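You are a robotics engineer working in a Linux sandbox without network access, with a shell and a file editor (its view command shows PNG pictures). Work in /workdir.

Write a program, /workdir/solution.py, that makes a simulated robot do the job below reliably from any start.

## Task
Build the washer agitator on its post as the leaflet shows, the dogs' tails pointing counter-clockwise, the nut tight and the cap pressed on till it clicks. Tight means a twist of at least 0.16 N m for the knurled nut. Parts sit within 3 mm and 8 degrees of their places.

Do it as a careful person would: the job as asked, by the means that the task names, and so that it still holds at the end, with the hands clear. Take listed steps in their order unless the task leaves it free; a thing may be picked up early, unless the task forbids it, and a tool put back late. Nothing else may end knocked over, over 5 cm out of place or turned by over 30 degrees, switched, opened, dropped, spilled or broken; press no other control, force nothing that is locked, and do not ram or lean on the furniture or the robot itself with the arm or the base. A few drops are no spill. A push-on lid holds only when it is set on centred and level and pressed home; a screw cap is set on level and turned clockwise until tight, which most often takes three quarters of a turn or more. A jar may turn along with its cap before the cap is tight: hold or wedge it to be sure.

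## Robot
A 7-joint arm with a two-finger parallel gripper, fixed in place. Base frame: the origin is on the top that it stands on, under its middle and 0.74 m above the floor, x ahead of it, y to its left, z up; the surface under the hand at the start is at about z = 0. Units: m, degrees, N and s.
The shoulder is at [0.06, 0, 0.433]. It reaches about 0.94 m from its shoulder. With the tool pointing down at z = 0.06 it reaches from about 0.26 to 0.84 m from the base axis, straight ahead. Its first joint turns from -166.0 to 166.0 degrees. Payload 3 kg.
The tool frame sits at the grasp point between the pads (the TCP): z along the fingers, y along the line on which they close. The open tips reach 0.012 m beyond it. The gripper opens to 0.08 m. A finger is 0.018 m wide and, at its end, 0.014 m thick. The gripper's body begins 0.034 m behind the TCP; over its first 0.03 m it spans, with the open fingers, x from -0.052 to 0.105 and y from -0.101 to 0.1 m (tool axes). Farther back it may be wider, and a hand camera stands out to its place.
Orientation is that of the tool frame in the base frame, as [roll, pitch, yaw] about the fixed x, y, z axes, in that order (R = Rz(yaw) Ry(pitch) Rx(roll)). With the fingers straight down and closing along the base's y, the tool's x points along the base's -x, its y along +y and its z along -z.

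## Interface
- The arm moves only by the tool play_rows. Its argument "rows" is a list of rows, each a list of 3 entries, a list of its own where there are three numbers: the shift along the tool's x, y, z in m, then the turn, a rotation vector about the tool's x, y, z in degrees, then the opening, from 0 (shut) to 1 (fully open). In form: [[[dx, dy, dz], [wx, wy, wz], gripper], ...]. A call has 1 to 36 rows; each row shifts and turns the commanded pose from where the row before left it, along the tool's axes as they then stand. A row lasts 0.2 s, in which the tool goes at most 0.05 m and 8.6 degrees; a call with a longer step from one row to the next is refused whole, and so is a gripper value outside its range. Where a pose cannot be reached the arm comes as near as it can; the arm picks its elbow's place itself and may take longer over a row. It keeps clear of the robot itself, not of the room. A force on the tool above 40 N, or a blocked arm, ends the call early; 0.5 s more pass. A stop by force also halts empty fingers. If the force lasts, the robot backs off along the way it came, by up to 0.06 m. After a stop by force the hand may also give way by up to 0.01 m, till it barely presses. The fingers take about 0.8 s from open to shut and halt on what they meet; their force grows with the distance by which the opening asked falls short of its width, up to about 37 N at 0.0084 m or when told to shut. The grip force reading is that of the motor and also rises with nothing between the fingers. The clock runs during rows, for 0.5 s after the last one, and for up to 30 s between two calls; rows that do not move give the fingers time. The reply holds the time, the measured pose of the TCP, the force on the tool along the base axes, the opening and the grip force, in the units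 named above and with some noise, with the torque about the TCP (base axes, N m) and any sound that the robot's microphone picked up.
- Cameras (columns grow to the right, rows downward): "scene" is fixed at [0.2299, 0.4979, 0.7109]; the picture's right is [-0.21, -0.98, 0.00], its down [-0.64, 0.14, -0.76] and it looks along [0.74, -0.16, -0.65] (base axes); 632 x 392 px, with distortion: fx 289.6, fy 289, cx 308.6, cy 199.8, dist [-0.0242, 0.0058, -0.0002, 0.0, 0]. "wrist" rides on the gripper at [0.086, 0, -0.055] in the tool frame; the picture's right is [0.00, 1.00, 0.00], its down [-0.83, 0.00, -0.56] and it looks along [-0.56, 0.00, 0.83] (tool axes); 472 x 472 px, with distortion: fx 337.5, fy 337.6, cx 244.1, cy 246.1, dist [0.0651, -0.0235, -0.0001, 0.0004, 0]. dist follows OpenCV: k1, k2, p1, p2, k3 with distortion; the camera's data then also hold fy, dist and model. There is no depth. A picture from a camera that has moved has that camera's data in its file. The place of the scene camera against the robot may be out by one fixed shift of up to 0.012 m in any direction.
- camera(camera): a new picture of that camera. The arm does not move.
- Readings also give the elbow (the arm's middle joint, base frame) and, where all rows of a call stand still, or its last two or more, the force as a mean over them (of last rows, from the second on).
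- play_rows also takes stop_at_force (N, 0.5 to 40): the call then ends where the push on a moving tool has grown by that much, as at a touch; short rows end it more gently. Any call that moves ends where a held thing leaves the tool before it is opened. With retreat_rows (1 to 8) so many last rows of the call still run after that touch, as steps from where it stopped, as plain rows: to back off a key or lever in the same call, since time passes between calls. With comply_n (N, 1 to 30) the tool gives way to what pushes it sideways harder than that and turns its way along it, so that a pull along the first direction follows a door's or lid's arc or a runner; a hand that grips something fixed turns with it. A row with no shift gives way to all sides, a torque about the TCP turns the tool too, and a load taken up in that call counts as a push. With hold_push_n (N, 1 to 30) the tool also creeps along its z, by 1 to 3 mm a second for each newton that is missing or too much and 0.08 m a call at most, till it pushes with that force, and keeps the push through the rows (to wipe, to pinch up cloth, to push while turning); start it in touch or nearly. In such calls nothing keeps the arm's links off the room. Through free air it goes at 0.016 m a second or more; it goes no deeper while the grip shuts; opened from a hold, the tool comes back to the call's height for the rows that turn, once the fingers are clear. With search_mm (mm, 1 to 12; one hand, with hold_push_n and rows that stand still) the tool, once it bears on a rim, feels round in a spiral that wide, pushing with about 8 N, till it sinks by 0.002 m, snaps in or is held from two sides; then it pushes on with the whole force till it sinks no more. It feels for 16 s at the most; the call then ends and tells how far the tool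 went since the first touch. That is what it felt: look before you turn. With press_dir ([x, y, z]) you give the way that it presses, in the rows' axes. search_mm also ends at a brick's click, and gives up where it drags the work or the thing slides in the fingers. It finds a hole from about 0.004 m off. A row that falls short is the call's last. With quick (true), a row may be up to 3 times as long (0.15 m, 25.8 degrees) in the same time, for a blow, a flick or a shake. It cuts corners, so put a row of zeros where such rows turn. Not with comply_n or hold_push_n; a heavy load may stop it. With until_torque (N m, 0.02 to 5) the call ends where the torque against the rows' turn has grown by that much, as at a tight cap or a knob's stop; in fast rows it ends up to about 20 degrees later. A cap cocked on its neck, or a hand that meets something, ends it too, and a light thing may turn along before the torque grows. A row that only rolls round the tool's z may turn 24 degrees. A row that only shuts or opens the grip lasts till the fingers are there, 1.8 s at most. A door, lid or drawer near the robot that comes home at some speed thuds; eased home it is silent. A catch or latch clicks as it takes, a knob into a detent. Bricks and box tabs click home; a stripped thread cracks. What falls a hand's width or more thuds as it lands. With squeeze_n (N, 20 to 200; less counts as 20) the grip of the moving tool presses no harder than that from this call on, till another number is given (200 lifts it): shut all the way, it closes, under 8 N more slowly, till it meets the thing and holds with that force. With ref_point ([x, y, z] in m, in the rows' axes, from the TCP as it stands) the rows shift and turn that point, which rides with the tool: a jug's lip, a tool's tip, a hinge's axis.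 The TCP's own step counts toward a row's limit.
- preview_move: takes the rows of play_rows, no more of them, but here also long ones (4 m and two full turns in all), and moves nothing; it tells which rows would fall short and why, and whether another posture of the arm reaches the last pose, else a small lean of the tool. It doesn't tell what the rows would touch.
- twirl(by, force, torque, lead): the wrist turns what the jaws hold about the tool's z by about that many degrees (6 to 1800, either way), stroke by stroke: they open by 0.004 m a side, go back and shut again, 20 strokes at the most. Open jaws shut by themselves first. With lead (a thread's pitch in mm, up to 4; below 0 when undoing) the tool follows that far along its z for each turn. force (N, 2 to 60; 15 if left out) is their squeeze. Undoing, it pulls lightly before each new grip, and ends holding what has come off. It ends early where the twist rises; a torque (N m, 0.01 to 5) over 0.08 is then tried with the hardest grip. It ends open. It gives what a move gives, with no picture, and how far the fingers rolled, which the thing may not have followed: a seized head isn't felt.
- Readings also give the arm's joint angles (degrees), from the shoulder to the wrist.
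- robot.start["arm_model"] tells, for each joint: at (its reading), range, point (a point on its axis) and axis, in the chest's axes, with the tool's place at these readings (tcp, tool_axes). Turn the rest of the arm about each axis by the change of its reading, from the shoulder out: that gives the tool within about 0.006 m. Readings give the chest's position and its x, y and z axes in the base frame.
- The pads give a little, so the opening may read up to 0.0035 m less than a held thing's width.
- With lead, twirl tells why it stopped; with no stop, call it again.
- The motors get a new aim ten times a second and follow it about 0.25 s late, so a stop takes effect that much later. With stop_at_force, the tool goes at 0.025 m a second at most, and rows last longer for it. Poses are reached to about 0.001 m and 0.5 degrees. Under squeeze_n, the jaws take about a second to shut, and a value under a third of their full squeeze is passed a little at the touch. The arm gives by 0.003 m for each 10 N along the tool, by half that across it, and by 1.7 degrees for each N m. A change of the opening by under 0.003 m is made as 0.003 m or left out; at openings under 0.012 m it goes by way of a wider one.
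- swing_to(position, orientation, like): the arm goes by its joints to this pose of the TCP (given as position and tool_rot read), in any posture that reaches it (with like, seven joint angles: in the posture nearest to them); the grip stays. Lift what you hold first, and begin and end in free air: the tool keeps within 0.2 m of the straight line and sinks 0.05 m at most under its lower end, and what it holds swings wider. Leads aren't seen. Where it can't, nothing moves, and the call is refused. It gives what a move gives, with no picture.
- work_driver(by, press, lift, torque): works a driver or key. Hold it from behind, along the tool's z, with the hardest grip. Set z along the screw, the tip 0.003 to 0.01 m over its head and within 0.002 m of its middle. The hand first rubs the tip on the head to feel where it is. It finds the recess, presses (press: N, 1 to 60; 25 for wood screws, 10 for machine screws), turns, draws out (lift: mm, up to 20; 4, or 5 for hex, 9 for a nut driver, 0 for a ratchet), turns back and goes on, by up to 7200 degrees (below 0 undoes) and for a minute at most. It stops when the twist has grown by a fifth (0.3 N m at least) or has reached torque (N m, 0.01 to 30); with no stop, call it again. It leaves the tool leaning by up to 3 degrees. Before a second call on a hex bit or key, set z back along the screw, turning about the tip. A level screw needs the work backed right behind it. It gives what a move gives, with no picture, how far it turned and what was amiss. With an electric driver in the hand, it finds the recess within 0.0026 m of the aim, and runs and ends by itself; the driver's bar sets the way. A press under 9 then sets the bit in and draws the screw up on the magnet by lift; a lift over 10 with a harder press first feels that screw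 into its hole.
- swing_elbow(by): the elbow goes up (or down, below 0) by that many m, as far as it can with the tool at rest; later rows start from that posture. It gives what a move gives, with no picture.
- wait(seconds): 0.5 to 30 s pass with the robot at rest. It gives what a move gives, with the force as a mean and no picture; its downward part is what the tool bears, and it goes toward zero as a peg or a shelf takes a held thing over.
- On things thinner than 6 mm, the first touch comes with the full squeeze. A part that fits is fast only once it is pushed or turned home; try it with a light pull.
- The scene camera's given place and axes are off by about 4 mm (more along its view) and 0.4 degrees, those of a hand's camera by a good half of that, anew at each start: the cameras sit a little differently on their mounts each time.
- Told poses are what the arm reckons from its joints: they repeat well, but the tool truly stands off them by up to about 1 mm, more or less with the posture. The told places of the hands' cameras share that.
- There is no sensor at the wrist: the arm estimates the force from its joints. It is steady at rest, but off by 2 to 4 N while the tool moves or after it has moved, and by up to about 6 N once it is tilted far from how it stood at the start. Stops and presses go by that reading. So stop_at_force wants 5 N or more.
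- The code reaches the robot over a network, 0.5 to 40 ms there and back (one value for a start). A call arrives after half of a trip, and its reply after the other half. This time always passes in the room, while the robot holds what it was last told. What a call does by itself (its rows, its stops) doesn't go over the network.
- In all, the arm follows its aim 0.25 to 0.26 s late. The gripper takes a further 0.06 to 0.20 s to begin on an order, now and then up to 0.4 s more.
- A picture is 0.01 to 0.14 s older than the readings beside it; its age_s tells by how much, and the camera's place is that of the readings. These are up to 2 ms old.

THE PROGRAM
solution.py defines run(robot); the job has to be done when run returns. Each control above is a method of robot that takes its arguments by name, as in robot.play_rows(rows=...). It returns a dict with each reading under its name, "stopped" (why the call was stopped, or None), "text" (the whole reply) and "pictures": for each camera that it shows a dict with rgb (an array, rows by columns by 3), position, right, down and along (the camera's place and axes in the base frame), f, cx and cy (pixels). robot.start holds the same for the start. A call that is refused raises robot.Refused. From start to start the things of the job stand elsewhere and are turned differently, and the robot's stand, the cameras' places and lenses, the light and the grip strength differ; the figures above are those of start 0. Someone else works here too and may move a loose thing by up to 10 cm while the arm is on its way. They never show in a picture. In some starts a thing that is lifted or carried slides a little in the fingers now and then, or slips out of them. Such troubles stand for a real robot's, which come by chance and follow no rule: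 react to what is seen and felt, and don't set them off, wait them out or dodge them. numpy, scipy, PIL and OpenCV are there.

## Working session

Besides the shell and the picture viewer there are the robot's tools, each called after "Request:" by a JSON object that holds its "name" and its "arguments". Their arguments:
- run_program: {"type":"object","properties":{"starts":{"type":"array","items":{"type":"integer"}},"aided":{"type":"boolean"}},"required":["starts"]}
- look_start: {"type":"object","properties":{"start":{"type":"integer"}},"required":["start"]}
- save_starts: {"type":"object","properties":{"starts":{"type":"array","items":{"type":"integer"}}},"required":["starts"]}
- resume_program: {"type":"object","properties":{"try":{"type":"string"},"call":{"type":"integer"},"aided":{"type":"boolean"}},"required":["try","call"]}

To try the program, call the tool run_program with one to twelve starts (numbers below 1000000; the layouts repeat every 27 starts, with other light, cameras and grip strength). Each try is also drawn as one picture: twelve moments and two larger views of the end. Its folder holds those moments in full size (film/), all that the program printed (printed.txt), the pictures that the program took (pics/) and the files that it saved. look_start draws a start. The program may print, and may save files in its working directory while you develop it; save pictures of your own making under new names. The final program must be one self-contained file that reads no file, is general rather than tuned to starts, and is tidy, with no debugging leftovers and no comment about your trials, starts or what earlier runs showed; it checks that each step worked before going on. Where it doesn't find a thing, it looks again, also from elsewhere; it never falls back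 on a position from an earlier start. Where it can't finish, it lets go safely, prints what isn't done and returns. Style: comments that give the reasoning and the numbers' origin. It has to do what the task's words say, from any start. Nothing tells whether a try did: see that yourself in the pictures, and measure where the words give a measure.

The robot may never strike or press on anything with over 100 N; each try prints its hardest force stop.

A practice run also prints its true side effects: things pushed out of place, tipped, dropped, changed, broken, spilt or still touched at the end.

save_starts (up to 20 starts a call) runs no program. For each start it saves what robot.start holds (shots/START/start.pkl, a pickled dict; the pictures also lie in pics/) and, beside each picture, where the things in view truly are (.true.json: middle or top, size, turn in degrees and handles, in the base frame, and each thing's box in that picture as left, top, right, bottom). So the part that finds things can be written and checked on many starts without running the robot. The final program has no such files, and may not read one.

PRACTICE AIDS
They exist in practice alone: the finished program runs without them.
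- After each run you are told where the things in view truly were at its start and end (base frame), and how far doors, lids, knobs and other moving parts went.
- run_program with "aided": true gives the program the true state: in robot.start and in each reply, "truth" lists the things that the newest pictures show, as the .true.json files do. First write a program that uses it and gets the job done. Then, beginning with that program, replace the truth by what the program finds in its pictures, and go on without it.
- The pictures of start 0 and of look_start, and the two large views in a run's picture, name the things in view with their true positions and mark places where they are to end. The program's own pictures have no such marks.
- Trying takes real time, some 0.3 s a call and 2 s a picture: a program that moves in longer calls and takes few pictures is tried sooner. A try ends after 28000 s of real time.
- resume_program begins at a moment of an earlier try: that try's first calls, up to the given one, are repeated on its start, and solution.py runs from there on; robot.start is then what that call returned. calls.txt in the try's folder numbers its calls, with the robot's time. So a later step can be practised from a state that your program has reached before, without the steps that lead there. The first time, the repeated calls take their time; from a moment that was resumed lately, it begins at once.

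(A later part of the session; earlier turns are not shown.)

```bash
cd /workdir; wc -l src/*.py; cat src/a_head.py src/b_arm.py src/c_picture.py
```

```text
  111 src/a_head.py
  327 src/b_arm.py
  143 src/c_picture.py
  192 src/d_fit.py
  142 src/e_parts.py
  295 src/f_bench.py
  535 src/g_job.py
 1745 total
"""Builds the washer agitator on its post, in the order of the leaflet:
bearing ring, ratchet cam, four dogs, dog keeper, spiral auger, knurled nut, cap.

The hand camera finds the base and the parts. Each part is looked at again just before it is
gripped, is measured in the hand together with the place it goes to, is lowered under a force
guard and is looked at once more after the hand has let go.

Lengths are in metres and angles in radians, unless a name or a comment says otherwise.
"""
import itertools
from contextlib import suppress
from dataclasses import dataclass, replace
from functools import cached_property

import cv2
import numpy as np
from scipy.spatial import cKDTree
from scipy.spatial.transform import Rotation

UP = np.array([0.0, 0.0, 1.0])
DEG = np.pi / 180


class Trouble(Exception):
    """Something did not go as planned; the message says what."""


# ---------------------------------------------------------------------------------------------
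# Geometry
# ---------------------------------------------------------------------------------------------

def level(angle):
    """The level unit vector(s) at this angle from the base's x axis."""
    return np.stack([np.cos(angle), np.sin(angle), np.zeros_like(angle, dtype=float)], axis=-1)


def bearing(vector):
    return np.arctan2(vector[1], vector[0])


def wrap(angle, period=2 * np.pi):
    return (angle + period / 2) % period - period / 2


def turn(rotation_vector):
    return Rotation.from_rotvec(rotation_vector).as_matrix()


def turn_vector(matrix):
    return Rotation.from_matrix(matrix).as_rotvec()


def level_distance(a, b):
    return np.hypot(a[0] - b[0], a[1] - b[1])


def ramp(value, low, high):
    """0 at low, 1 at high, straight in between."""
    return np.clip((value - low) / (high - low), 0, 1)


@dataclass
class Pose:
    """A place p and axes R (as columns). a * b chains poses; a(points) maps points."""
    p: np.ndarray
    R: np.ndarray

    @staticmethod
    def upright(place, yaw=0.0):
        return Pose(np.array(place, float), turn(UP * yaw))

    def __mul__(self, other):
        return Pose(self.p + self.R @ other.p, self.R @ other.R)

    def __call__(self, points):
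        return np.asarray(points, float) @ self.R.T + self.p

    def inverse(self):
        return Pose(-self.R.T @ self.p, self.R.T)

    def shifted(self, by):
        return Pose(self.p + by, self.R)

    def raised(self, by):
        return self.shifted(UP * by)

    def at_height(self, z):
        return self.raised(z - self.p[2])

    @property
    def yaw(self):
        return bearing(self.R[:, 0])

    @property
    def lean(self):
        """The angle between the pose's z axis and the vertical."""
        return np.arccos(np.clip(self.R[2, 2], -1, 1))


def hand_axes(heading, tilt):
    """Tool axes with the fingers closing level. The camera's side of the hand faces `heading`;
    `tilt` leans the hand away from that side, which lifts the camera over the work."""
    ahead = level(heading)
    x = np.cos(tilt) * ahead + np.sin(tilt) * UP
    z = np.sin(tilt) * ahead - np.cos(tilt) * UP
    return np.column_stack([x, np.cross(z, x), z])


def heading_and_tilt(axes):
    return bearing(np.cross(UP, axes[:, 1])), np.arcsin(np.clip(axes[2, 0], -1, 1))


# ---------------------------------------------------------------------------------------------
# The arm: its joints, the room that it needs, and its moves
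# ---------------------------------------------------------------------------------------------

FULL_OPENING = 0.08
UNSEEN_HEIGHT = 0.29  # until the table has been seen, the hand stays over its tallest thing, the leaflet
STAND = np.array([(-0.20, -0.145), (0.155, 0.215)])  # two corners of the robot's own plate, as the hand camera shows it


class Kinematics:
    """The arm's model from robot.start, for many postures at once."""

    def __init__(self, start):
        model, chest = start["arm_model"], np.array(start["chest position"], float)
        self.at = np.radians(model["at"])
        self.low, self.high = np.radians(model["range"]).T
        self.points = np.array(model["point"]) + chest
        self.axes = np.array(model["axis"]) / np.linalg.norm(model["axis"], axis=1)[:, None]
        self.tool = Pose(np.array(model["tcp"]) + chest, turn(turn_vector(np.transpose(model["tool_axes"]))))
        self.shoulder = self.points[0]

    def forward(self, joints):
        """The TCP's places and axes, and each joint's point and axis."""
        R, p = np.tile(np.eye(3), (len(joints), 1, 1)), np.zeros((len(joints), 3))
        points, axes = [], []
        for point, axis, angle in zip(self.points, self.axes, (joints - self.at).T):
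            points.append(p + R @ point)
            axes.append(R @ axis)
            R = R @ turn(angle[:, None] * axis)
            p = points[-1] - R @ point
        return p + R @ self.tool.p, R @ self.tool.R, np.stack(points, 1), np.stack(axes, 1)

    def azimuth(self, place):
        return bearing(place - self.shoulder)

    def radius(self, place):
        return level_distance(place, self.shoulder)

    def solve(self, poses, seeds):
        """The posture nearest to each seed that reaches each pose, and its ease: 1 where it is far
        from the joints' limits and from losing a direction of motion, 0 where there is none."""
        places, axes = np.array([pose.p for pose in poses]), np.array([pose.R for pose in poses])
        joints = np.array(seeds, float)
        freedom = np.array([1, 1, 0.15, 1, 1, 1, 1])  # the third joint swings the elbow down: spare it
        for _ in range(30):
            p, R, points, directions = self.forward(joints)
            # 0.3 m for each radian makes turns and shifts comparable.
            error = np.hstack([places - p, 0.3 * turn_vector(axes @ R.transpose(0, 2, 1))])
            slopes = np.concatenate([np.cross(directions, p[:, None] - points), 0.3 * directions], 2)
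            spared = slopes * freedom[:, None]
            step = freedom * (spared @ np.linalg.solve(spared.transpose(0, 2, 1) @ spared + 2e-5 * np.eye(6),
                                                       error[..., None]))[..., 0]
            step *= np.minimum(1, 0.4 / np.maximum(np.abs(step).max(axis=1, keepdims=True), 1e-9))
            joints = np.clip(joints + step, self.low, self.high)
        slack = np.minimum(joints - self.low, self.high - joints).min(axis=1)
        weakest = np.linalg.svd(slopes, compute_uv=False)[:, -1]
        ease = np.minimum(ramp(slack, 1 * DEG, 15 * DEG), ramp(weakest, 0.015, 0.06))
        return joints, ease * (np.linalg.norm(error, axis=1) < 3e-4)

    def seeds(self, pose):
        """Rough elbow-up postures for a pose: the forearm unrolled, and rolled either way."""
        azimuth, middle = self.azimuth(pose.p), (self.low[6] + self.high[6]) / 2
        # The last joint stands at 0 with the camera toward the robot; a rolled forearm takes a share of its turn.
        roll = azimuth + np.pi - heading_and_tilt(pose.R)[0]
        return [[azimuth, 25 * DEG, 0, 110 * DEG, forearm, 35 * DEG, middle + wrap(roll - 0.9 * forearm - middle)]
                for forearm in (0, 80 * DEG, -80 * DEG)]


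def hand_boxes(opening):
    """The hand as boxes (pose in the tool frame, half sizes), from its given spans and from side views."""
    def box(middle, half, pitch=0.0):
        return Pose(np.array(middle), turn([0, pitch * DEG, 0])), np.array(half)

    boxes = [box((0, 0, -0.067), (0.019, 0.102, 0.033)),  # body
             box((0, 0, -0.120), (0.042, 0.042, 0.035)),  # flange
             box((-0.041, 0, -0.062), (0.012, 0.018, 0.020)),  # block on the side without the camera
             box((0.089, 0, -0.064), (0.016, 0.016, 0.012), -34),  # camera
             box((0.050, 0, -0.085), (0.030, 0.006, 0.006), -22)]  # its bracket
    for side in (-1, 1):
        boxes += [box((0, side * (opening / 2 + 0.007), 0.001), (0.009, 0.007, 0.011)),
                  box((0, side * (opening / 2 + 0.017), -0.022), (0.011, 0.011, 0.012))]
    return boxes


BOX_CORNERS = np.array([(x, y, z) for x in (-1, 1) for y in (-1, 1) for z in (-1, 1)])


def cylinder_points(radius, low, high, spacing=0.008):
    """Points on the wall and the top of an upright cylinder."""
    rings = [(radius, z) for z in np.linspace(low, high, 2 + int((high - low) / spacing))]
    rings += [(r, high) for r in np.arange(0, radius, spacing * 1.5)]
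    return np.vstack([level(np.linspace(0, 2 * np.pi, 4 + int(2 * np.pi * r / spacing), endpoint=False)) * r + UP * z
                      for r, z in rings])


def sheet_points(corner, side_a, side_b, spacing):
    a, b = (np.linspace(0, 1, 2 + int(np.linalg.norm(side) / spacing))[:, None] * side for side in (side_a, side_b))
    return (np.asarray(corner) + a[:, None] + b[None]).reshape(-1, 3)


def distance_to_line(points, a, b):
    """How near the points come to the stretch from a to b."""
    share = np.clip((points - a) @ (b - a) / np.sum((b - a) ** 2), 0, 1)
    return np.linalg.norm(points - a - share[:, None] * (b - a), axis=1).min()


class Room:
    """What the arm must keep clear of: named clouds of points, a floor, and walls."""

    def __init__(self, kinematics):
        self.kinematics = kinematics
        self.floor = UNSEEN_HEIGHT
        self.walls = []  # for each a point on it, its normal toward the robot, and its height
        size = np.diag([*(STAND[1] - STAND[0]), 0])
        plate = [sheet_points((*STAND[0], z), size[0], size[1], 0.018) for z in (0.07, 0.10)]
        self.clouds = {"stand": np.vstack(plate + [cylinder_points(0.08, 0.10, 0.40, 0.03) + kinematics.shoulder * [1, 1, 0]])}

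    def points(self, skip=()):
        return np.vstack([cloud for name, cloud in self.clouds.items() if name not in skip])

    def clearance(self, poses, joints, opening, skip=(), load=()):
        """For each pose, the least distance of the hand, the forearm and the load from anything.
        The load is a list of cylinders in the tool frame. It and the fingers may come down to the floor."""
        points = self.points(skip)
        boxes = hand_boxes(opening)
        corners = np.vstack([frame(BOX_CORNERS * half) for frame, half in boxes[:5]])
        result = []
        for pose, link, axis in zip(poses, *self.kinematics.forward(np.asarray(joints))[2:]):
            near = pose.inverse()(points[np.linalg.norm(points - pose([0, 0, -0.05]), axis=1) < 0.2])
            gaps = [0.1, pose(corners)[:, 2].min() - self.floor]
            for frame, half in boxes:
                gaps.append(np.linalg.norm(np.maximum(np.abs(frame.inverse()(near)) - half, 0), axis=1).min(initial=1))
            for frame, radius, low, high in load:
                x, y, z = frame.inverse()(near).T
                gaps.append(np.hypot(np.maximum(np.hypot(x, y) - radius, 0), z - np.clip(z, low, high)).min(initial=1))
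            # The wrist and the forearm as capsules, with the links' radii. The forearm holds the wrist from one side.
            back, wrist, elbow, fork = pose([0, 0, -0.24]), link[5], link[3], link[5] + 0.08 * axis[5]
            for a, b, radius in ((pose([0, 0, -0.16]), back, 0.052), (link[6], wrist, 0.06), (wrist, elbow, 0.065),
                                 (fork, fork - 0.15 * axis[4], 0.052)):
                gaps += [distance_to_line(points, a, b) - radius, min(a[2], b[2]) - radius - self.floor]
            for point, normal, height in self.walls:
                for ends, radius in ((pose(corners), 0.0), (np.array([back, wrist, elbow, fork]), 0.07)):
                    gaps.append(np.maximum((ends - point) @ normal, ends[:, 2] - height).min() - radius)
            result.append(min(gaps))
        return np.array(result)


def between(a, b, step, angle=7 * DEG):
    """Poses from just after a up to b, at most `step` and `angle` apart."""
    swing = turn_vector(b.R @ a.R.T)
    count = int(np.ceil(max(np.linalg.norm(b.p - a.p) / step, np.linalg.norm(swing) / angle, 1e-6)))
    return [Pose(a.p + (b.p - a.p) * k / count, turn(swing * k / count) @ a.R) for k in range(1, count + 1)]


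@dataclass
class Approach:
    """Poses that the hand goes through in straight lines, from a free one in to the work."""
    poses: list
    cost: float = 0.0
    joints: np.ndarray = None  # the posture at the first pose, once it is planned
    label: object = None


class Arm:
    """The robot with its last readings. Rows count from the commanded pose, so that is kept as `aim`."""

    def __init__(self, robot):
        self.robot = robot
        self.kinematics = Kinematics(robot.start)
        self.room = Room(self.kinematics)
        self.sounds = ""  # all that has been heard since this was last emptied
        self.read(robot.start)
        self.aim = self.pose
        self.asked_opening = FULL_OPENING
        self.load = ()
        self.variety = 0.0  # chance costs up to this size make a retry take another way
        self.chance = np.random.default_rng(0)
        self.hub = None  # a high pose and its posture from which the whole table can be reached
        self.mount = self.pose.inverse() * Picture(robot.start["pictures"]["wrist"]).camera

    def read(self, reply):
        self.reply = reply
        self.pose = Pose(np.array(reply["position"], float),
                         Rotation.from_euler("xyz", reply["tool_rot"], degrees=True).as_matrix())
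        self.joints = np.radians(reply["joint angles"])
        self.opening, self.grip_force = reply["opening"], reply["grasp_force"]
        self.sounds += reply.get("heard", "")

    def call(self, control, **arguments):
        """Uses one of the robot's controls. Gives the reason for a stop, or None."""
        try:
            self.read(getattr(self.robot, control)(**arguments))
        except self.robot.Refused as refusal:
            self.aim = self.pose
            raise Trouble(f"{control} was refused ({refusal})") from refusal
        return self.reply["stopped"]

    def look(self):
        return Picture(self.robot.camera(camera="wrist")["pictures"]["wrist"], self)

    def play(self, poses, **options):
        """One row for each pose. Gives the reason for a stop, or None."""
        for first in range(0, len(poses), 36):
            rows = []
            for pose in poses[first:first + 36]:
                step = self.aim.inverse() * pose
                rows.append([step.p.tolist(), np.degrees(turn_vector(step.R)).tolist(), self.asked_opening / FULL_OPENING])
                self.aim = pose
            stopped = self.call("play_rows", rows=rows, **options)
            if stopped or "hold_push_n" in options:
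                self.aim = self.pose
            if stopped:
                return stopped
        return None

    def move(self, *goals, step=0.02, **options):
        """Straight moves through free air, ending at rest."""
        poses = [self.aim]
        for goal in goals:
            poses += between(poses[-1], goal, step)
        self.check_arrival(self.play(poses[1:] + poses[-1:] * 2, **options))

    def check_arrival(self, stopped):
        off = self.aim.inverse() * self.pose
        miss, twist = np.linalg.norm(off.p), np.linalg.norm(turn_vector(off.R))
        if stopped or miss > 0.0015 or twist > 1 * DEG:  # more than the arm's own scatter: the aim has been lost
            self.aim = self.pose
        if stopped or miss > 0.005 or twist > 3 * DEG:
            raise Trouble(f"a move was cut short ({stopped or 'out of reach'})")

    def set_opening(self, opening, **options):
        self.asked_opening = opening
        self.play([self.aim], **options)

    def swing(self, goal, joints, halvings=3):
        """Goes by the joints. swing_to refuses some long ways; their halves it takes."""
        way = np.linspace(self.joints, joints, 9)
        places, axes = self.kinematics.forward(way)[:2]
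        try:
            stopped = self.call("swing_to", position=goal.p.tolist(), like=np.degrees(joints).tolist(),
                                orientation=Rotation.from_matrix(goal.R).as_euler("xyz", degrees=True).tolist())
        except Trouble:
            if not halvings:
                raise
            self.swing(Pose(places[4], axes[4]), way[4], halvings - 1)
            self.swing(goal, joints, halvings - 1)
        else:
            self.aim = goal
            self.check_arrival(stopped)

    def choose(self, approaches, opening, skip=()):
        """The approach that is easiest for the arm and clearest of other things, or None."""
        kin = self.kinematics
        tries = [(approach, seed) for approach in approaches for seed in kin.seeds(approach.poses[0])]
        if not tries:
            return None
        postures, ease = [[seed for _, seed in tries]], 1.0
        for stage in range(len(approaches[0].poses)):
            joints, stage_ease = kin.solve([approach.poses[stage] for approach, _ in tries], postures[-1])
            if stage:  # a posture that changes much on the short way in is near a flip of the wrist
                stage_ease = stage_ease * ramp(-np.abs(joints - postures[-1]).max(axis=1), -50 * DEG, -25 * DEG)
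            postures.append(joints)
            ease = np.minimum(ease, stage_ease)
        postures = np.stack(postures[1:], axis=1)
        first = postures[:, 0]
        costs = (np.array([approach.cost for approach, _ in tries]) + 3 * (1 - ease) + 0.3 * first[:, 4] ** 2
                 + 3 * np.abs(first[:, 2]) + 0.1 * np.abs(first - self.joints).max(axis=1)
                 + self.variety * self.chance.random(len(tries)))
        best = None
        for k in np.argsort(costs):
            if best is not None and costs[k] > best.cost:
                break
            if ease[k] <= 0:
                continue
            approach = tries[k][0]
            poses, joints = approach.poses[:1], [first[k]]
            for stage, goal in enumerate(approach.poses[1:]):
                leg = between(poses[-1], goal, 0.02)
                poses = poses + leg
                joints += list(np.linspace(*postures[k, stage:stage + 2], len(leg) + 1)[1:])
            gap = self.room.clearance(poses, joints, opening, skip).min()
            cost = costs[k] + 3 * ramp(-gap, -0.012, -0.003)
            if gap > 0.003 and (best is None or cost < best.cost):
                best = Approach(approach.poses, cost, first[k], approach.label)
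        return best

    def is_clear(self, pose):
        """Whether a pose near the present one can be reached and is clear of all things."""
        joints, ease = self.kinematics.solve([pose], [self.joints])
        return ease[0] > 0 and self.room.clearance([pose], joints, self.asked_opening)[0] > 0.002

    def least_gap(self, first, last):
        """How near the arm and its load come to anything between two postures."""
        joints = np.linspace(first, last, 2 + int(np.abs(last - first).max() / (2 * DEG)))
        poses = [Pose(p, R) for p, R in zip(*self.kinematics.forward(joints)[:2])]
        lowest = [pose.p[2] - 0.015 for pose in poses]
        lowest += [(pose * frame).p[2] - radius * np.sin((pose * frame).lean) for pose in poses for frame, radius, _, _ in self.load[:1]]
        gaps = self.room.clearance(poses, joints, max(self.opening, self.asked_opening), load=self.load)
        return min(gaps.min(), min(lowest) - self.room.floor)

    def route(self, goal, goal_joints):
        """Up, across and down: the lowest such way that is clear, as a list of (pose, posture); or None."""
        start = self.aim
        lowest = min(start.p[2], goal.p[2])
        for height in [lowest] + [z for z in (0.10, 0.14, 0.18, 0.22, 0.27, 0.33, 0.42) if z > lowest]:
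            a, b = (pose.at_height(max(height, pose.p[2])) for pose in (start, goal))
            (first, last), ease = self.kinematics.solve([a, b], [self.joints, goal_joints])
            rises, sinks = start.p[2] < height, goal.p[2] < height
            if (rises and ease[0] <= 0) or (sinks and ease[1] <= 0):
                continue
            # The short legs begin or end near the work; the long one is known only as well as the arm's model.
            legs = ((first, last, 0.018), (self.joints, first, 0.002), (last, goal_joints, 0.002))
            if all(self.least_gap(p, q) > margin for p, q, margin in legs):
                return [(a, first)] * int(rises) + [(b, last)] + [(goal, goal_joints)] * int(sinks)
        return None

    def travel(self, approach):
        """Goes to the first pose of a planned approach; by way of the hub if there is no direct way."""
        goal = (approach.poses[0], approach.joints)
        direct = self.route(*goal)
        for stop in [goal] if direct or self.hub is None else [self.hub, goal]:
            way = direct or self.route(*stop)
            if way is None:
                raise Trouble("there is no clear way for the arm")
            for pose, joints in way:
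                self.swing(pose, joints)

# ---------------------------------------------------------------------------------------------
# Pictures, and the coarse search for things on the table
# ---------------------------------------------------------------------------------------------

class Picture:
    """One picture with its lens and its camera's pose (x right, y down, z along the view). The hand
    camera's told pose lies up to 1 mm off what the tool's reading gives, so it is taken from the arm."""

    def __init__(self, data, arm=None):
        self.rgb = np.asarray(data["rgb"], np.float32)
        self.focal = np.array([data["f"], data.get("fy", data["f"])], float)
        self.middle = np.array([data["cx"], data["cy"]], float)
        self.dist = np.array(data.get("dist", np.zeros(5)), float)
        axes = turn(turn_vector(np.column_stack([data["right"], data["down"], data["along"]])))
        self.camera = Pose(np.array(data["position"], float), axes)
        self.usable = np.ones(self.rgb.shape[:2], np.float32)
        if arm:
            self.tool, self.camera = arm.pose, arm.pose * arm.mount
            self.hide_fingers(arm.opening)

    def project(self, points, camera=None):
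        """Pixels of points in the base frame. What is behind or far beside the view lands outside."""
        camera = camera or self.camera
        seen = (points - camera.p) @ camera.R
        depth = np.maximum(seen[..., 2], 1e-6)
        x, y = np.clip(seen[..., 0] / depth, -1.5, 1.5), np.clip(seen[..., 1] / depth, -1.5, 1.5)
        k1, k2, p1, p2, k3 = self.dist
        r2 = x * x + y * y
        scale = 1 + r2 * (k1 + r2 * (k2 + r2 * k3))
        u = x * scale + 2 * p1 * x * y + p2 * (r2 + 2 * x * x)
        v = y * scale + p1 * (r2 + 2 * y * y) + 2 * p2 * x * y
        return np.stack([u, v], axis=-1) * self.focal + self.middle

    def sample(self, image, points):
        """The values of a picture-sized image at a 2-D array of points; 0 outside the picture."""
        pixels = self.project(points).astype(np.float32)
        return cv2.remap(image, pixels[..., 0], pixels[..., 1], cv2.INTER_LINEAR)

    def hide(self, corners, margin=2):
        """Marks the outline of a convex body as unusable."""
        hull = cv2.convexHull(np.round(self.project(corners)).astype(np.int32))
        cv2.fillConvexPoly(self.usable, hull, 0)
        cv2.polylines(self.usable, [hull], True, 0, 2 * margin + 1)

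    def hide_fingers(self, opening):
        for side in (-1, 1):
            for block in FINGER_BLOCKS:
                corners = [(x, side * (opening / 2 + y), z)
                           for half, inner, outer, z in block for x in (-half, half) for y in (inner, outer)]
                self.hide(self.tool(corners))

    @cached_property
    def gradients(self):
        """The change of the colours per pixel, rightward and downward, as a share of the brightness
        round about, so that edges in the shade count as much as those in the light."""
        image, around = (cv2.GaussianBlur(self.rgb, (0, 0), blur) for blur in (0.7, 3))
        return [1.7 * cv2.Scharr(image, -1, *axis, scale=1 / 32) / (around + 25) for axis in ((1, 0), (0, 1))]

    @cached_property
    def classes(self):
        """Soft masks by colour. They use log ratios against the table's own colour, so that neither
        shade nor the camera's warm or cool cast changes them much."""
        red, green, blue = cv2.split(np.log(cv2.GaussianBlur(self.rgb, (0, 0), 0.7) + 8))
        greenness, warmth, light = green - (red + blue) / 2, red - blue, (red + green + blue) / 3
        # The table's greenness is about 0.13; grey, white and blue parts stay under 0.05.
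        likely = (greenness > 0.07) & (greenness < 0.25) & (warmth > -0.05) & (warmth < 0.5) & (light > 3.5)
        if likely.sum() < 500:
            likely[:] = True
        greener, warmer, lighter = (value - np.median(value[likely]) for value in (greenness, warmth, light))
        is_green = ramp(greenness, 0.035, 0.075)
        is_blue = ramp(-warmer, 0.15, 0.3) * ramp(blue - green, -0.08, 0.0)
        is_yellow = ramp(warmer, 0.15, 0.35) * ramp(greenness, 0.08, 0.14) * ramp(lighter, -0.6, -0.3)
        # The cream keeper is nearly as green as the table, but lighter by 0.35 or more.
        is_cream = ramp(lighter / 0.45 - greener / 0.10, 0.9, 1.2) * ramp(lighter, 0.15, 0.3)
        is_table = is_green * (1 - is_blue) * (1 - is_yellow) * (1 - is_cream)
        other = (1 - is_table) * (1 - is_blue)
        black = ramp(-lighter, 0.9, 1.4)
        classes = {
            "table": is_table * (1 - black), "blue": is_blue, "yellow": is_yellow,
            "white": other * ramp(lighter, 0.0, 0.25),
            "dark": np.maximum(other * ramp(-lighter, -0.25, 0.0), black * (1 - is_blue)),
        }
        classes["not blue"] = 1 - is_blue
        classes["not white"] = 1 - classes["white"]
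        classes["not table"] = 1 - classes["table"]
        return classes


# A finger as two blocks, each given by two sections (half width in x, inner and outer y from the
# pad's face, z), in the tool frame: the padded tip, and the shank that slants out to the body.
FINGER_BLOCKS = (((0.0095, 0.0, 0.015, 0.0125), (0.0095, 0.0, 0.015, -0.010)),
                 ((0.0095, 0.006, 0.017, -0.006), (0.011, 0.010, 0.028, -0.034)))


def table_grid(middle, half, cell):
    steps = np.arange(-round(half / cell), round(half / cell) + 1) * cell
    return np.dstack([*np.meshgrid(middle[0] + steps, middle[1] + steps), np.zeros((len(steps),) * 2)])


def score_map(pictures, looks, middle, half, ground=lambda places: 0.0):
    """How much each place in a square on the table looks like a round thing, as a mean over the
    pictures that show it. `looks` lists rings about the thing's axis (colour class, inner radius,
    outer radius, height, weight); the score is the product of their shares, each to its weight.
    `ground` gives the height of what a thing would lie on; where that is raised, it counts as table."""
    reach = max(outer for _, _, outer, _, _ in looks)
    cell = max(0.002, reach / 20)
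    places, border = table_grid(middle, half + reach, cell), slice(round(reach / cell), -round(reach / cell))
    places[..., 2] = ground(places)
    total, weight = np.zeros(places.shape[:2]), np.zeros(places.shape[:2])
    for picture in pictures:
        score, shown = 1.0, 1.0
        for name, inner, outer, height, power in looks:
            size = np.arange(-np.ceil(outer / cell), np.ceil(outer / cell) + 1) * cell
            radius = np.hypot(*np.meshgrid(size, size))
            kernel = ((radius >= inner) & (radius <= outer)).astype(np.float32)
            layers = picture.sample(np.dstack([picture.usable, picture.usable * picture.classes[name]]), places + UP * height)
            if name == "table":
                layers[places[..., 2] > 0.003] = 1
            usable, matching = cv2.split(cv2.filter2D(layers, -1, kernel / kernel.sum(), borderType=cv2.BORDER_CONSTANT))
            score = score * np.clip(matching / np.maximum(usable, 1e-3), 0, 1) ** power
            shown = shown * ramp(usable, 0.5, 0.9)
        # Near and steep views count most.
        offset = picture.camera.p - places
        quality = shown * (offset[..., 2] / np.sum(offset ** 2, axis=-1)) ** 2
        total += quality * score
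        weight += quality
    return places[border, border], (total / (weight + 0.05))[border, border]


def best_places(places, score, count, apart):
    """Up to `count` (score, place) peaks that lie at least `apart` from each other."""
    score, peaks = score.copy(), []
    for _ in range(count):
        best = np.unravel_index(np.argmax(score), score.shape)
        distance = np.linalg.norm(places - places[best], axis=-1)
        top = (distance < apart / 2) * np.maximum(score - 0.8 * score[best], 0)
        if top.sum() <= 0:
            break
        peaks.append((float(score[best]), np.tensordot(top, places, 2) / top.sum()))
        score[distance < apart] = 0
    return peaks
```

```bash
cd /workdir; cat src/f_bench.py
```

```text
# ---------------------------------------------------------------------------------------------
# The bench: where the base, the leaflet and the parts are
# ---------------------------------------------------------------------------------------------

TINY = 1e-5  # a range for what is not to be fitted
GOOD_MATCH = 0.35  # a right pose matches over half of the edges in sight, a wrong one mostly under a quarter
FAIR_MATCH = 0.45
SURE_MATCH = 0.6
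HEADINGS = np.arange(0, 360, 15) * DEG


def table_map(pictures, name, places):
    """For places on the table, the largest share of a colour class in any picture."""
    return np.max([picture.sample(picture.usable * picture.classes[name], places) for picture in pictures], axis=0)


class Bench:
    """What has been seen on the table. The arm's Room is kept in step with it."""

    def __init__(self, arm):
        self.arm = arm
        self.base = None
        self.loose = []  # parts that lie on the table
        self.stack = []  # parts that are in their places
        start = arm.robot.start["pictures"]
        self.survey_pictures = [Picture(start["scene"]), Picture(start["wrist"], arm)]
        self.leaflet = None  # the middle of its foot, with x pointing toward the wall
        self.let_downs = []  # (kind, place) where a closer look did not show what the survey had

    def put(self, thing, pose=None):
        thing.pose = pose or thing.pose
        self.arm.room.clouds[thing] = thing.cloud()

    def forget(self, thing):
        self.arm.room.clouds.pop(thing, None)
        for things in (self.loose, self.stack):
            if thing in things:
                things.remove(thing)

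    def add_to_stack(self, part, seat):
        self.forget(part)
        self.stack.append(part)
        self.put(part, seat)

    def lying_about(self, kind):
        return [thing for thing in self.loose if thing.kind.name == kind.name]

    def over_base(self, place):
        return level_distance(place, self.base.pose.p) < 0.05

    def ground(self, places):
        """The height of what lies under these places: the table, the base's plate, or a wide face of the stack."""
        base = self.base.pose
        x, y, _ = np.moveaxis(base.inverse()(places), -1, 0)
        height = base.p[2] + 0.004 * (np.maximum(np.abs(x), np.abs(y)) < 0.085)
        for thing in (self.base, *self.stack):
            for frame, radius, _, top in thing.kind.cylinders(thing.pose):
                if radius > 0.02:
                    height = np.maximum(height, np.where(np.hypot(x, y) < radius, frame.p[2] + top, -1))
        return height

    def go(self, poses, costs=None):
        """Goes to the best of these poses."""
        arm = self.arm
        costs = np.zeros(len(poses)) if costs is None else costs
        approach = arm.choose([Approach([pose], cost) for pose, cost in zip(poses, costs)], FULL_OPENING)
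        if approach is None:
            raise Trouble("the arm has no clear pose to look from")
        arm.travel(approach)
        return approach

    def look_at(self, place, distance, tilts=(34, 20, 5, 55), facing=None, target=None):
        """A picture with the place in its middle, at the first of these tilts if that is easy. At 34 degrees the
        camera looks straight down. `facing` rates the headings. Views past things in front of the target are avoided."""
        poses, costs, others = [], [], self.arm.room.points([target])
        for heading, tilt in itertools.product(HEADINGS, tilts):
            camera = Pose(np.zeros(3), hand_axes(heading, tilt * DEG)) * self.arm.mount
            eye = place - distance * camera.R[:, 2]
            poses.append(Pose(eye - camera.p, hand_axes(heading, tilt * DEG)))
            hidden = target and ramp(-distance_to_line(others, eye, place + UP * 0.012), -target.kind.radius - 0.01, 0)
            costs.append(abs(tilts[0] - tilt) / 30 + 5 * (hidden or 0) + (facing(heading) if facing else 0))
        self.go(poses, costs)
        return self.arm.look()

    def look_at_base(self, side, tilt, height=0.05):
        """A picture of the base, with the hand's camera side turned by `side` from the arm's own direction."""
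        base = self.base.pose.p
        wanted = self.arm.kinematics.azimuth(base) + side * DEG
        return self.look_at(base + UP * height, 0.23, (tilt,), lambda heading: 4 * wrap(heading - wanted) ** 2)

    def look_around(self, place):
        """Six pictures from high over a place. Only the last joint turns, so the arm stays off the wall."""
        arm = self.arm
        toward_robot = arm.kinematics.azimuth(place) + np.pi
        hub = self.go([Pose(place * [1, 1, 0] + UP * 0.40, hand_axes(toward_robot, 0))])
        arm.hub = (hub.poses[0], hub.joints)
        pictures = []
        for roll in np.linspace(105, -195, 6) * DEG:
            arm.swing(Pose(hub.poses[0].p, hand_axes(toward_robot - roll, 0)), np.append(hub.joints[:6], roll))
            pictures.append(arm.look())
        return pictures

    def survey(self):
        self.find_base()
        self.find_leaflet()
        self.find_parts()
        self.calibrate()
        self.search_table()

    def survey_again(self, thorough):
        self.survey_pictures = self.look_around(self.base.pose.p)
        self.search_table(thorough)

    def search_table(self, thorough=False):
        """Finds the loose parts. Takes pictures from more places if asked to, or as long as one is missing."""
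        self.find_parts()
        for side in (180, 135, 225, 90, 270):
            if thorough or len(self.loose) + len(self.stack) < len(STEPS):
                with suppress(Trouble):  # a place that can't be looked at is left out
                    place = self.base.pose.p + 0.28 * level(self.leaflet.yaw + side * DEG)
                    self.survey_pictures.append(self.look_at(place, 0.36))
                    self.find_parts()

    def find_base(self):
        arm, pictures, tried = self.arm, list(self.survey_pictures), []
        for _ in range(4):
            places, score = score_map(pictures, BASE.looks, (0.3, 0), 0.75)
            reach = np.linalg.norm(places - arm.kinematics.shoulder * [1, 1, 0], axis=-1)
            score *= (reach > 0.25) & (reach < 0.7) & (places[..., 0] > 0)
            for place in tried:
                score *= np.linalg.norm(places - place, axis=-1) > 0.08
            peaks = [place for value, place in best_places(places, score, 1, 0.1) if value > 0.1]
            tried.append(peaks[0] if peaks else arm.pose.p * [1, 1, 0])
            self.survey_pictures = self.look_around(tried[-1])
            pictures += self.survey_pictures
            for _, place in best_places(*score_map(self.survey_pictures, BASE.looks, tried[-1], 0.1), 1, 0.1):
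                pose, match = max((locate(picture, BASE, Pose.upright(place), (0.012, 0.012, 0.002, TINY, TINY, 46 * DEG))
                                   for picture in self.survey_pictures[::2]), key=lambda found: found[1])
                if match > 0.4:
                    self.forget(self.base)
                    self.base = Thing(BASE, pose.at_height(0))
                    self.put(self.base)
                    return
        raise Trouble("the base was not found")

    def find_leaflet(self):
        """The leaflet's foot is a straight border, 0.42 m long, between the table and white paper. It
        stands about square to the base's plate and faces it; it leans back toward the wall."""
        base, room, cell = self.base.pose, self.arm.room, 0.005
        best = (0.0, None, None)
        for side, skew in itertools.product(range(4), np.arange(-15, 16, 3) * DEG):
            frame = Pose.upright(base.p, base.yaw + side * 90 * DEG + skew)
            places = frame(table_grid((0.45, 0), 0.45, cell))
            white, table = (table_map(self.survey_pictures, name, places) for name in ("white", "table"))
            paper, front = (cv2.blur(image, (5, round(0.42 / cell)), borderType=cv2.BORDER_CONSTANT)
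                            for image in (white * (1 - table), table))
            score = np.pad(paper[:, 6:] * front[:, :-6], ((0, 0), (3, 3)))
            top = np.unravel_index(np.argmax(score), score.shape)
            if score[top] > best[0]:
                best = (score[top], Pose(places[top], frame.R), level(base.yaw + side * 90 * DEG))
        score, foot, away = best
        if score < 0.25:
            raise Trouble("the leaflet was not found")
        room.clouds["leaflet"] = foot(sheet_points((-0.005, -0.225, 0), (0.193, 0, 0.270), (0, 0.45, 0), 0.012))
        # The strip along the wall holds other things, such as a box of detergent.
        room.walls = [(foot.p + 0.27 * away, -away, np.inf), (foot.p + 0.09 * away, -away, 0.2)]
        room.floor, self.leaflet = 0.0, foot

    def find_parts(self):
        """The best places in the survey's pictures for the parts that are not yet in their places."""
        kin, base = self.arm.kinematics, self.base.pose
        for thing in list(self.loose):
            self.forget(thing)
        candidates, wanted = [], list(STEPS[len(self.stack):])
        for kind in dict.fromkeys(wanted):
            places, score = score_map(self.survey_pictures, kind.looks, base.p, 0.58, self.ground)
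            score *= np.linalg.norm(places - kin.shoulder * [1, 1, 0], axis=-1) < 0.95
            score *= np.any((places[..., :2] < STAND[0] - 0.03) | (places[..., :2] > STAND[1] + 0.03), axis=-1)
            # Only a small part that has fallen can lie on the base, and only a dog's colour is not the base's own.
            score *= np.where(places[..., 2] > 0.003, {DOG: 0.8, NUT: 0.25}.get(kind, 0), 1)
            for dog in (thing for thing in self.stack if thing.kind is DOG):
                score *= np.linalg.norm(places - dog.pose(DOG.middle), axis=-1) > 0.014
            behind, beside, _ = np.moveaxis(self.leaflet.inverse()(places), -1, 0)
            score *= behind < np.where(np.abs(beside) < 0.22, 0.0, 0.08)  # the leaflet has pictures of the parts
            for other, place in self.let_downs:
                score *= 1 - 0.5 * (other.name == kind.name) * (np.linalg.norm(places - place, axis=-1) < 0.02)
            candidates += [(value, kind, place) for value, place in best_places(places, score, wanted.count(kind) + 2, 0.03)]
        for value, kind, place in sorted(candidates, key=lambda candidate: -candidate[0]):
            taken = any(level_distance(place, thing.pose.p) < 0.6 * (kind.radius + thing.kind.radius) for thing in self.loose)
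            if value > 0.1 and kind in wanted and not taken:
                wanted.remove(kind)
                self.loose.append(Thing(kind, Pose.upright(place)))
                self.put(self.loose[-1])

    def measure(self, thing, picture, postures):
        """Finds a loose thing near where it was last seen, and in which of these postures. Tells whether it is there."""
        others = [other for other in (self.base, *self.stack, *self.loose) if other is not thing and other.kind.height > 0.03]
        best = 0.0
        for _, place in best_places(*score_map([picture], thing.kind.looks, thing.pose.p, 0.025, self.ground), 1, 0.03):
            frame = Pose.upright([*place[:2], self.ground(place)])
            for kind in postures:
                # Shade moves the colour's centre of a large part. A dog's lies short of its middle.
                spread, twist = (0.007, 25 * DEG) if kind.period else (0.025, TINY)
                for yaw in np.arange(0, kind.period + TINY - twist / 2, 45 * DEG):
                    guess = frame * Pose.upright([0, 0, 0], yaw) * Pose.upright(-0.7 * np.array(kind.middle))
                    pose, match = locate(picture, kind, guess, (spread, spread, TINY, TINY, TINY, twist), others, frame)
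                    if match > max(best, GOOD_MATCH):
                        thing.kind, best = kind, match
                        self.put(thing, pose)
        return best > 0

    def inspect(self, part):
        """Looks at a loose part from above, and measures it and its neighbours. Whether a small part has
        fallen over shows surely only from close by and from its side."""
        postures = [kind for kind in dict.fromkeys(STEPS + FALLEN) if kind.name == part.kind.name]
        picture = self.look_at(part.pose.p + UP * part.kind.height / 2, 0.26, target=part)
        found = self.measure(part, picture, postures)
        for thing in self.loose:
            if thing is not part and level_distance(thing.pose.p, part.pose.p) < 0.13:
                self.measure(thing, picture, [thing.kind])
        if found and len(postures) > 1:
            picture = self.look_at(part.pose(part.kind.middle), 0.16, (0, 15, 34, 50),
                                   lambda heading: 2 * abs(np.sin(heading - part.pose.yaw)) * bool(part.kind.period), part)
            found = self.measure(part, picture, postures)
        if not found:
            self.let_downs.append((part.kind, part.pose.p))
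            raise Trouble(f"the {part.kind.name} is not where it was")

    def find_on_post(self, kind):
        """A part that has slipped out of the fingers may sit on the post, in its place or higher up.
        Its height is the one at which two pictures from opposite sides agree. Gives it, or None."""
        base, others = self.base.pose, [self.base, *self.stack]
        first, second = (self.look_at_base(side, 0, kind.seat + kind.height) for side in (-90, 90))
        found, best = None, GOOD_MATCH
        for height in np.arange(kind.seat, kind.entry + 0.01, 0.003):
            pose, match = locate(first, kind, base.raised(height), (0.007, 0.007, TINY, TINY, TINY, kind.period / 2 + TINY), others)
            pose, again = locate(second, kind, pose, (0.001, 0.001, 0.002, 6 * DEG, 6 * DEG, 3 * DEG if kind.period else TINY), others)
            colour = score_map([first, second], kind.looks[:1], pose.p, 0.002, lambda _: pose.p[2])[1].max()
            if min(match, again) > best and colour > 0.3:
                found, best = Thing(kind, pose), min(match, again)
        return found

    def find_dogs(self):
        """The dogs that are on the cam's pins, seen from straight over the post. The cam's middle in the same
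        picture takes out the arm's own error."""
        cam, heading = self.stack[STEPS.index(CAM)].pose, heading_and_tilt(self.arm.aim.R)[0]
        picture = self.look_at(cam.p, 0.20, (34,), lambda other: 0.3 * wrap(other - heading) ** 2)
        error = locate(picture, CAM, cam, (0.003, 0.003, TINY, TINY, TINY, 6 * DEG), [self.base])[0].p - cam.p
        dogs = []
        for pin in PINS:
            pose, match = locate(picture, DOG_TOP, cam.shifted(error) * pin, (0.003, 0.004, TINY, TINY, TINY, 45 * DEG), [self.base])
            # A bare pin and its arrow match in part, but round it red is 0.6 of blue, and on a dog twice as much as blue.
            red, _, blue = picture.sample(picture.rgb, pose(DOG_HEAD)[None])[0].mean(axis=0)
            if match > GOOD_MATCH and red > 1.2 * blue:
                dogs.append(Thing(DOG, pose.shifted(-error)))
        return dogs

    def free_spots(self, part):
        """Places on the table with room round them, at an easy distance for the arm; the best first."""
        cell, kin = 0.01, self.arm.kinematics
        places = table_grid(self.base.pose.p, 0.45, cell)
        bare = table_map(self.survey_pictures, "table", places) > 0.6
        to_edge = cv2.distanceTransform(bare.astype(np.uint8), cv2.DIST_L2, 5) * cell
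        to_others = cKDTree(self.arm.room.points([part])[:, :2]).query(places[..., :2])[0]
        reach = np.linalg.norm(places - kin.shoulder * [1, 1, 0], axis=-1)
        score = (1 + np.minimum(to_others, 0.13) - 0.3 * np.maximum(np.abs(reach - 0.56) - 0.1, 0)
                 - 0.03 * np.linalg.norm(places - part.pose.p, axis=-1))
        score *= (to_edge > part.kind.radius + 0.02) & (to_others > part.kind.radius + 0.03)
        spots = []
        while len(spots) < 4 and score.max() > 0:
            spots.append(places[np.unravel_index(np.argmax(score), score.shape)] + UP * self.base.pose.p[2])
            score *= np.linalg.norm(places - spots[-1], axis=-1) > 0.07
        return spots

    def calibrate(self):
        """The camera sits a few millimetres off its told place. The base, whose sizes are known, is seen
        from near and far and from several sides; that fixes both the camera's place and the base's."""
        arm, base = self.arm, self.base.pose
        pictures = self.survey_pictures + [self.look_at_base(*view) for view in ((-90, 44), (180, 44), (180, 0), (90, 44))]

        def poses_for(x):
            mount = arm.mount * Pose(x[:3], turn(x[3:6]))
            return [(picture.tool * mount, Pose.upright(base.p + x[6:9], base.yaw + x[9])) for picture in pictures]

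        sigmas = [0.003, 0.003, 0.005] + [0.4 * DEG] * 3 + [0.005, 0.005, 0.001, 2 * DEG]
        x, match = fit_edges(pictures, BASE.edges, BASE.blockers, poses_for, sigmas, reaches=(12, 8, 5, 3, 2, 2))
        if match < 0.45:
            raise Trouble("the base's outline does not fit its pictures")
        for picture, (camera, _) in zip(pictures, poses_for(x)):
            picture.camera = camera
        self.put(self.base, poses_for(x)[0][1])
        arm.room.clouds["plate"] = self.base.pose(sheet_points((-0.085, -0.085, 0.005), (0.17, 0, 0), (0, 0.17, 0), 0.006))
        arm.mount = arm.mount * Pose(x[:3], turn(x[3:6]))
```

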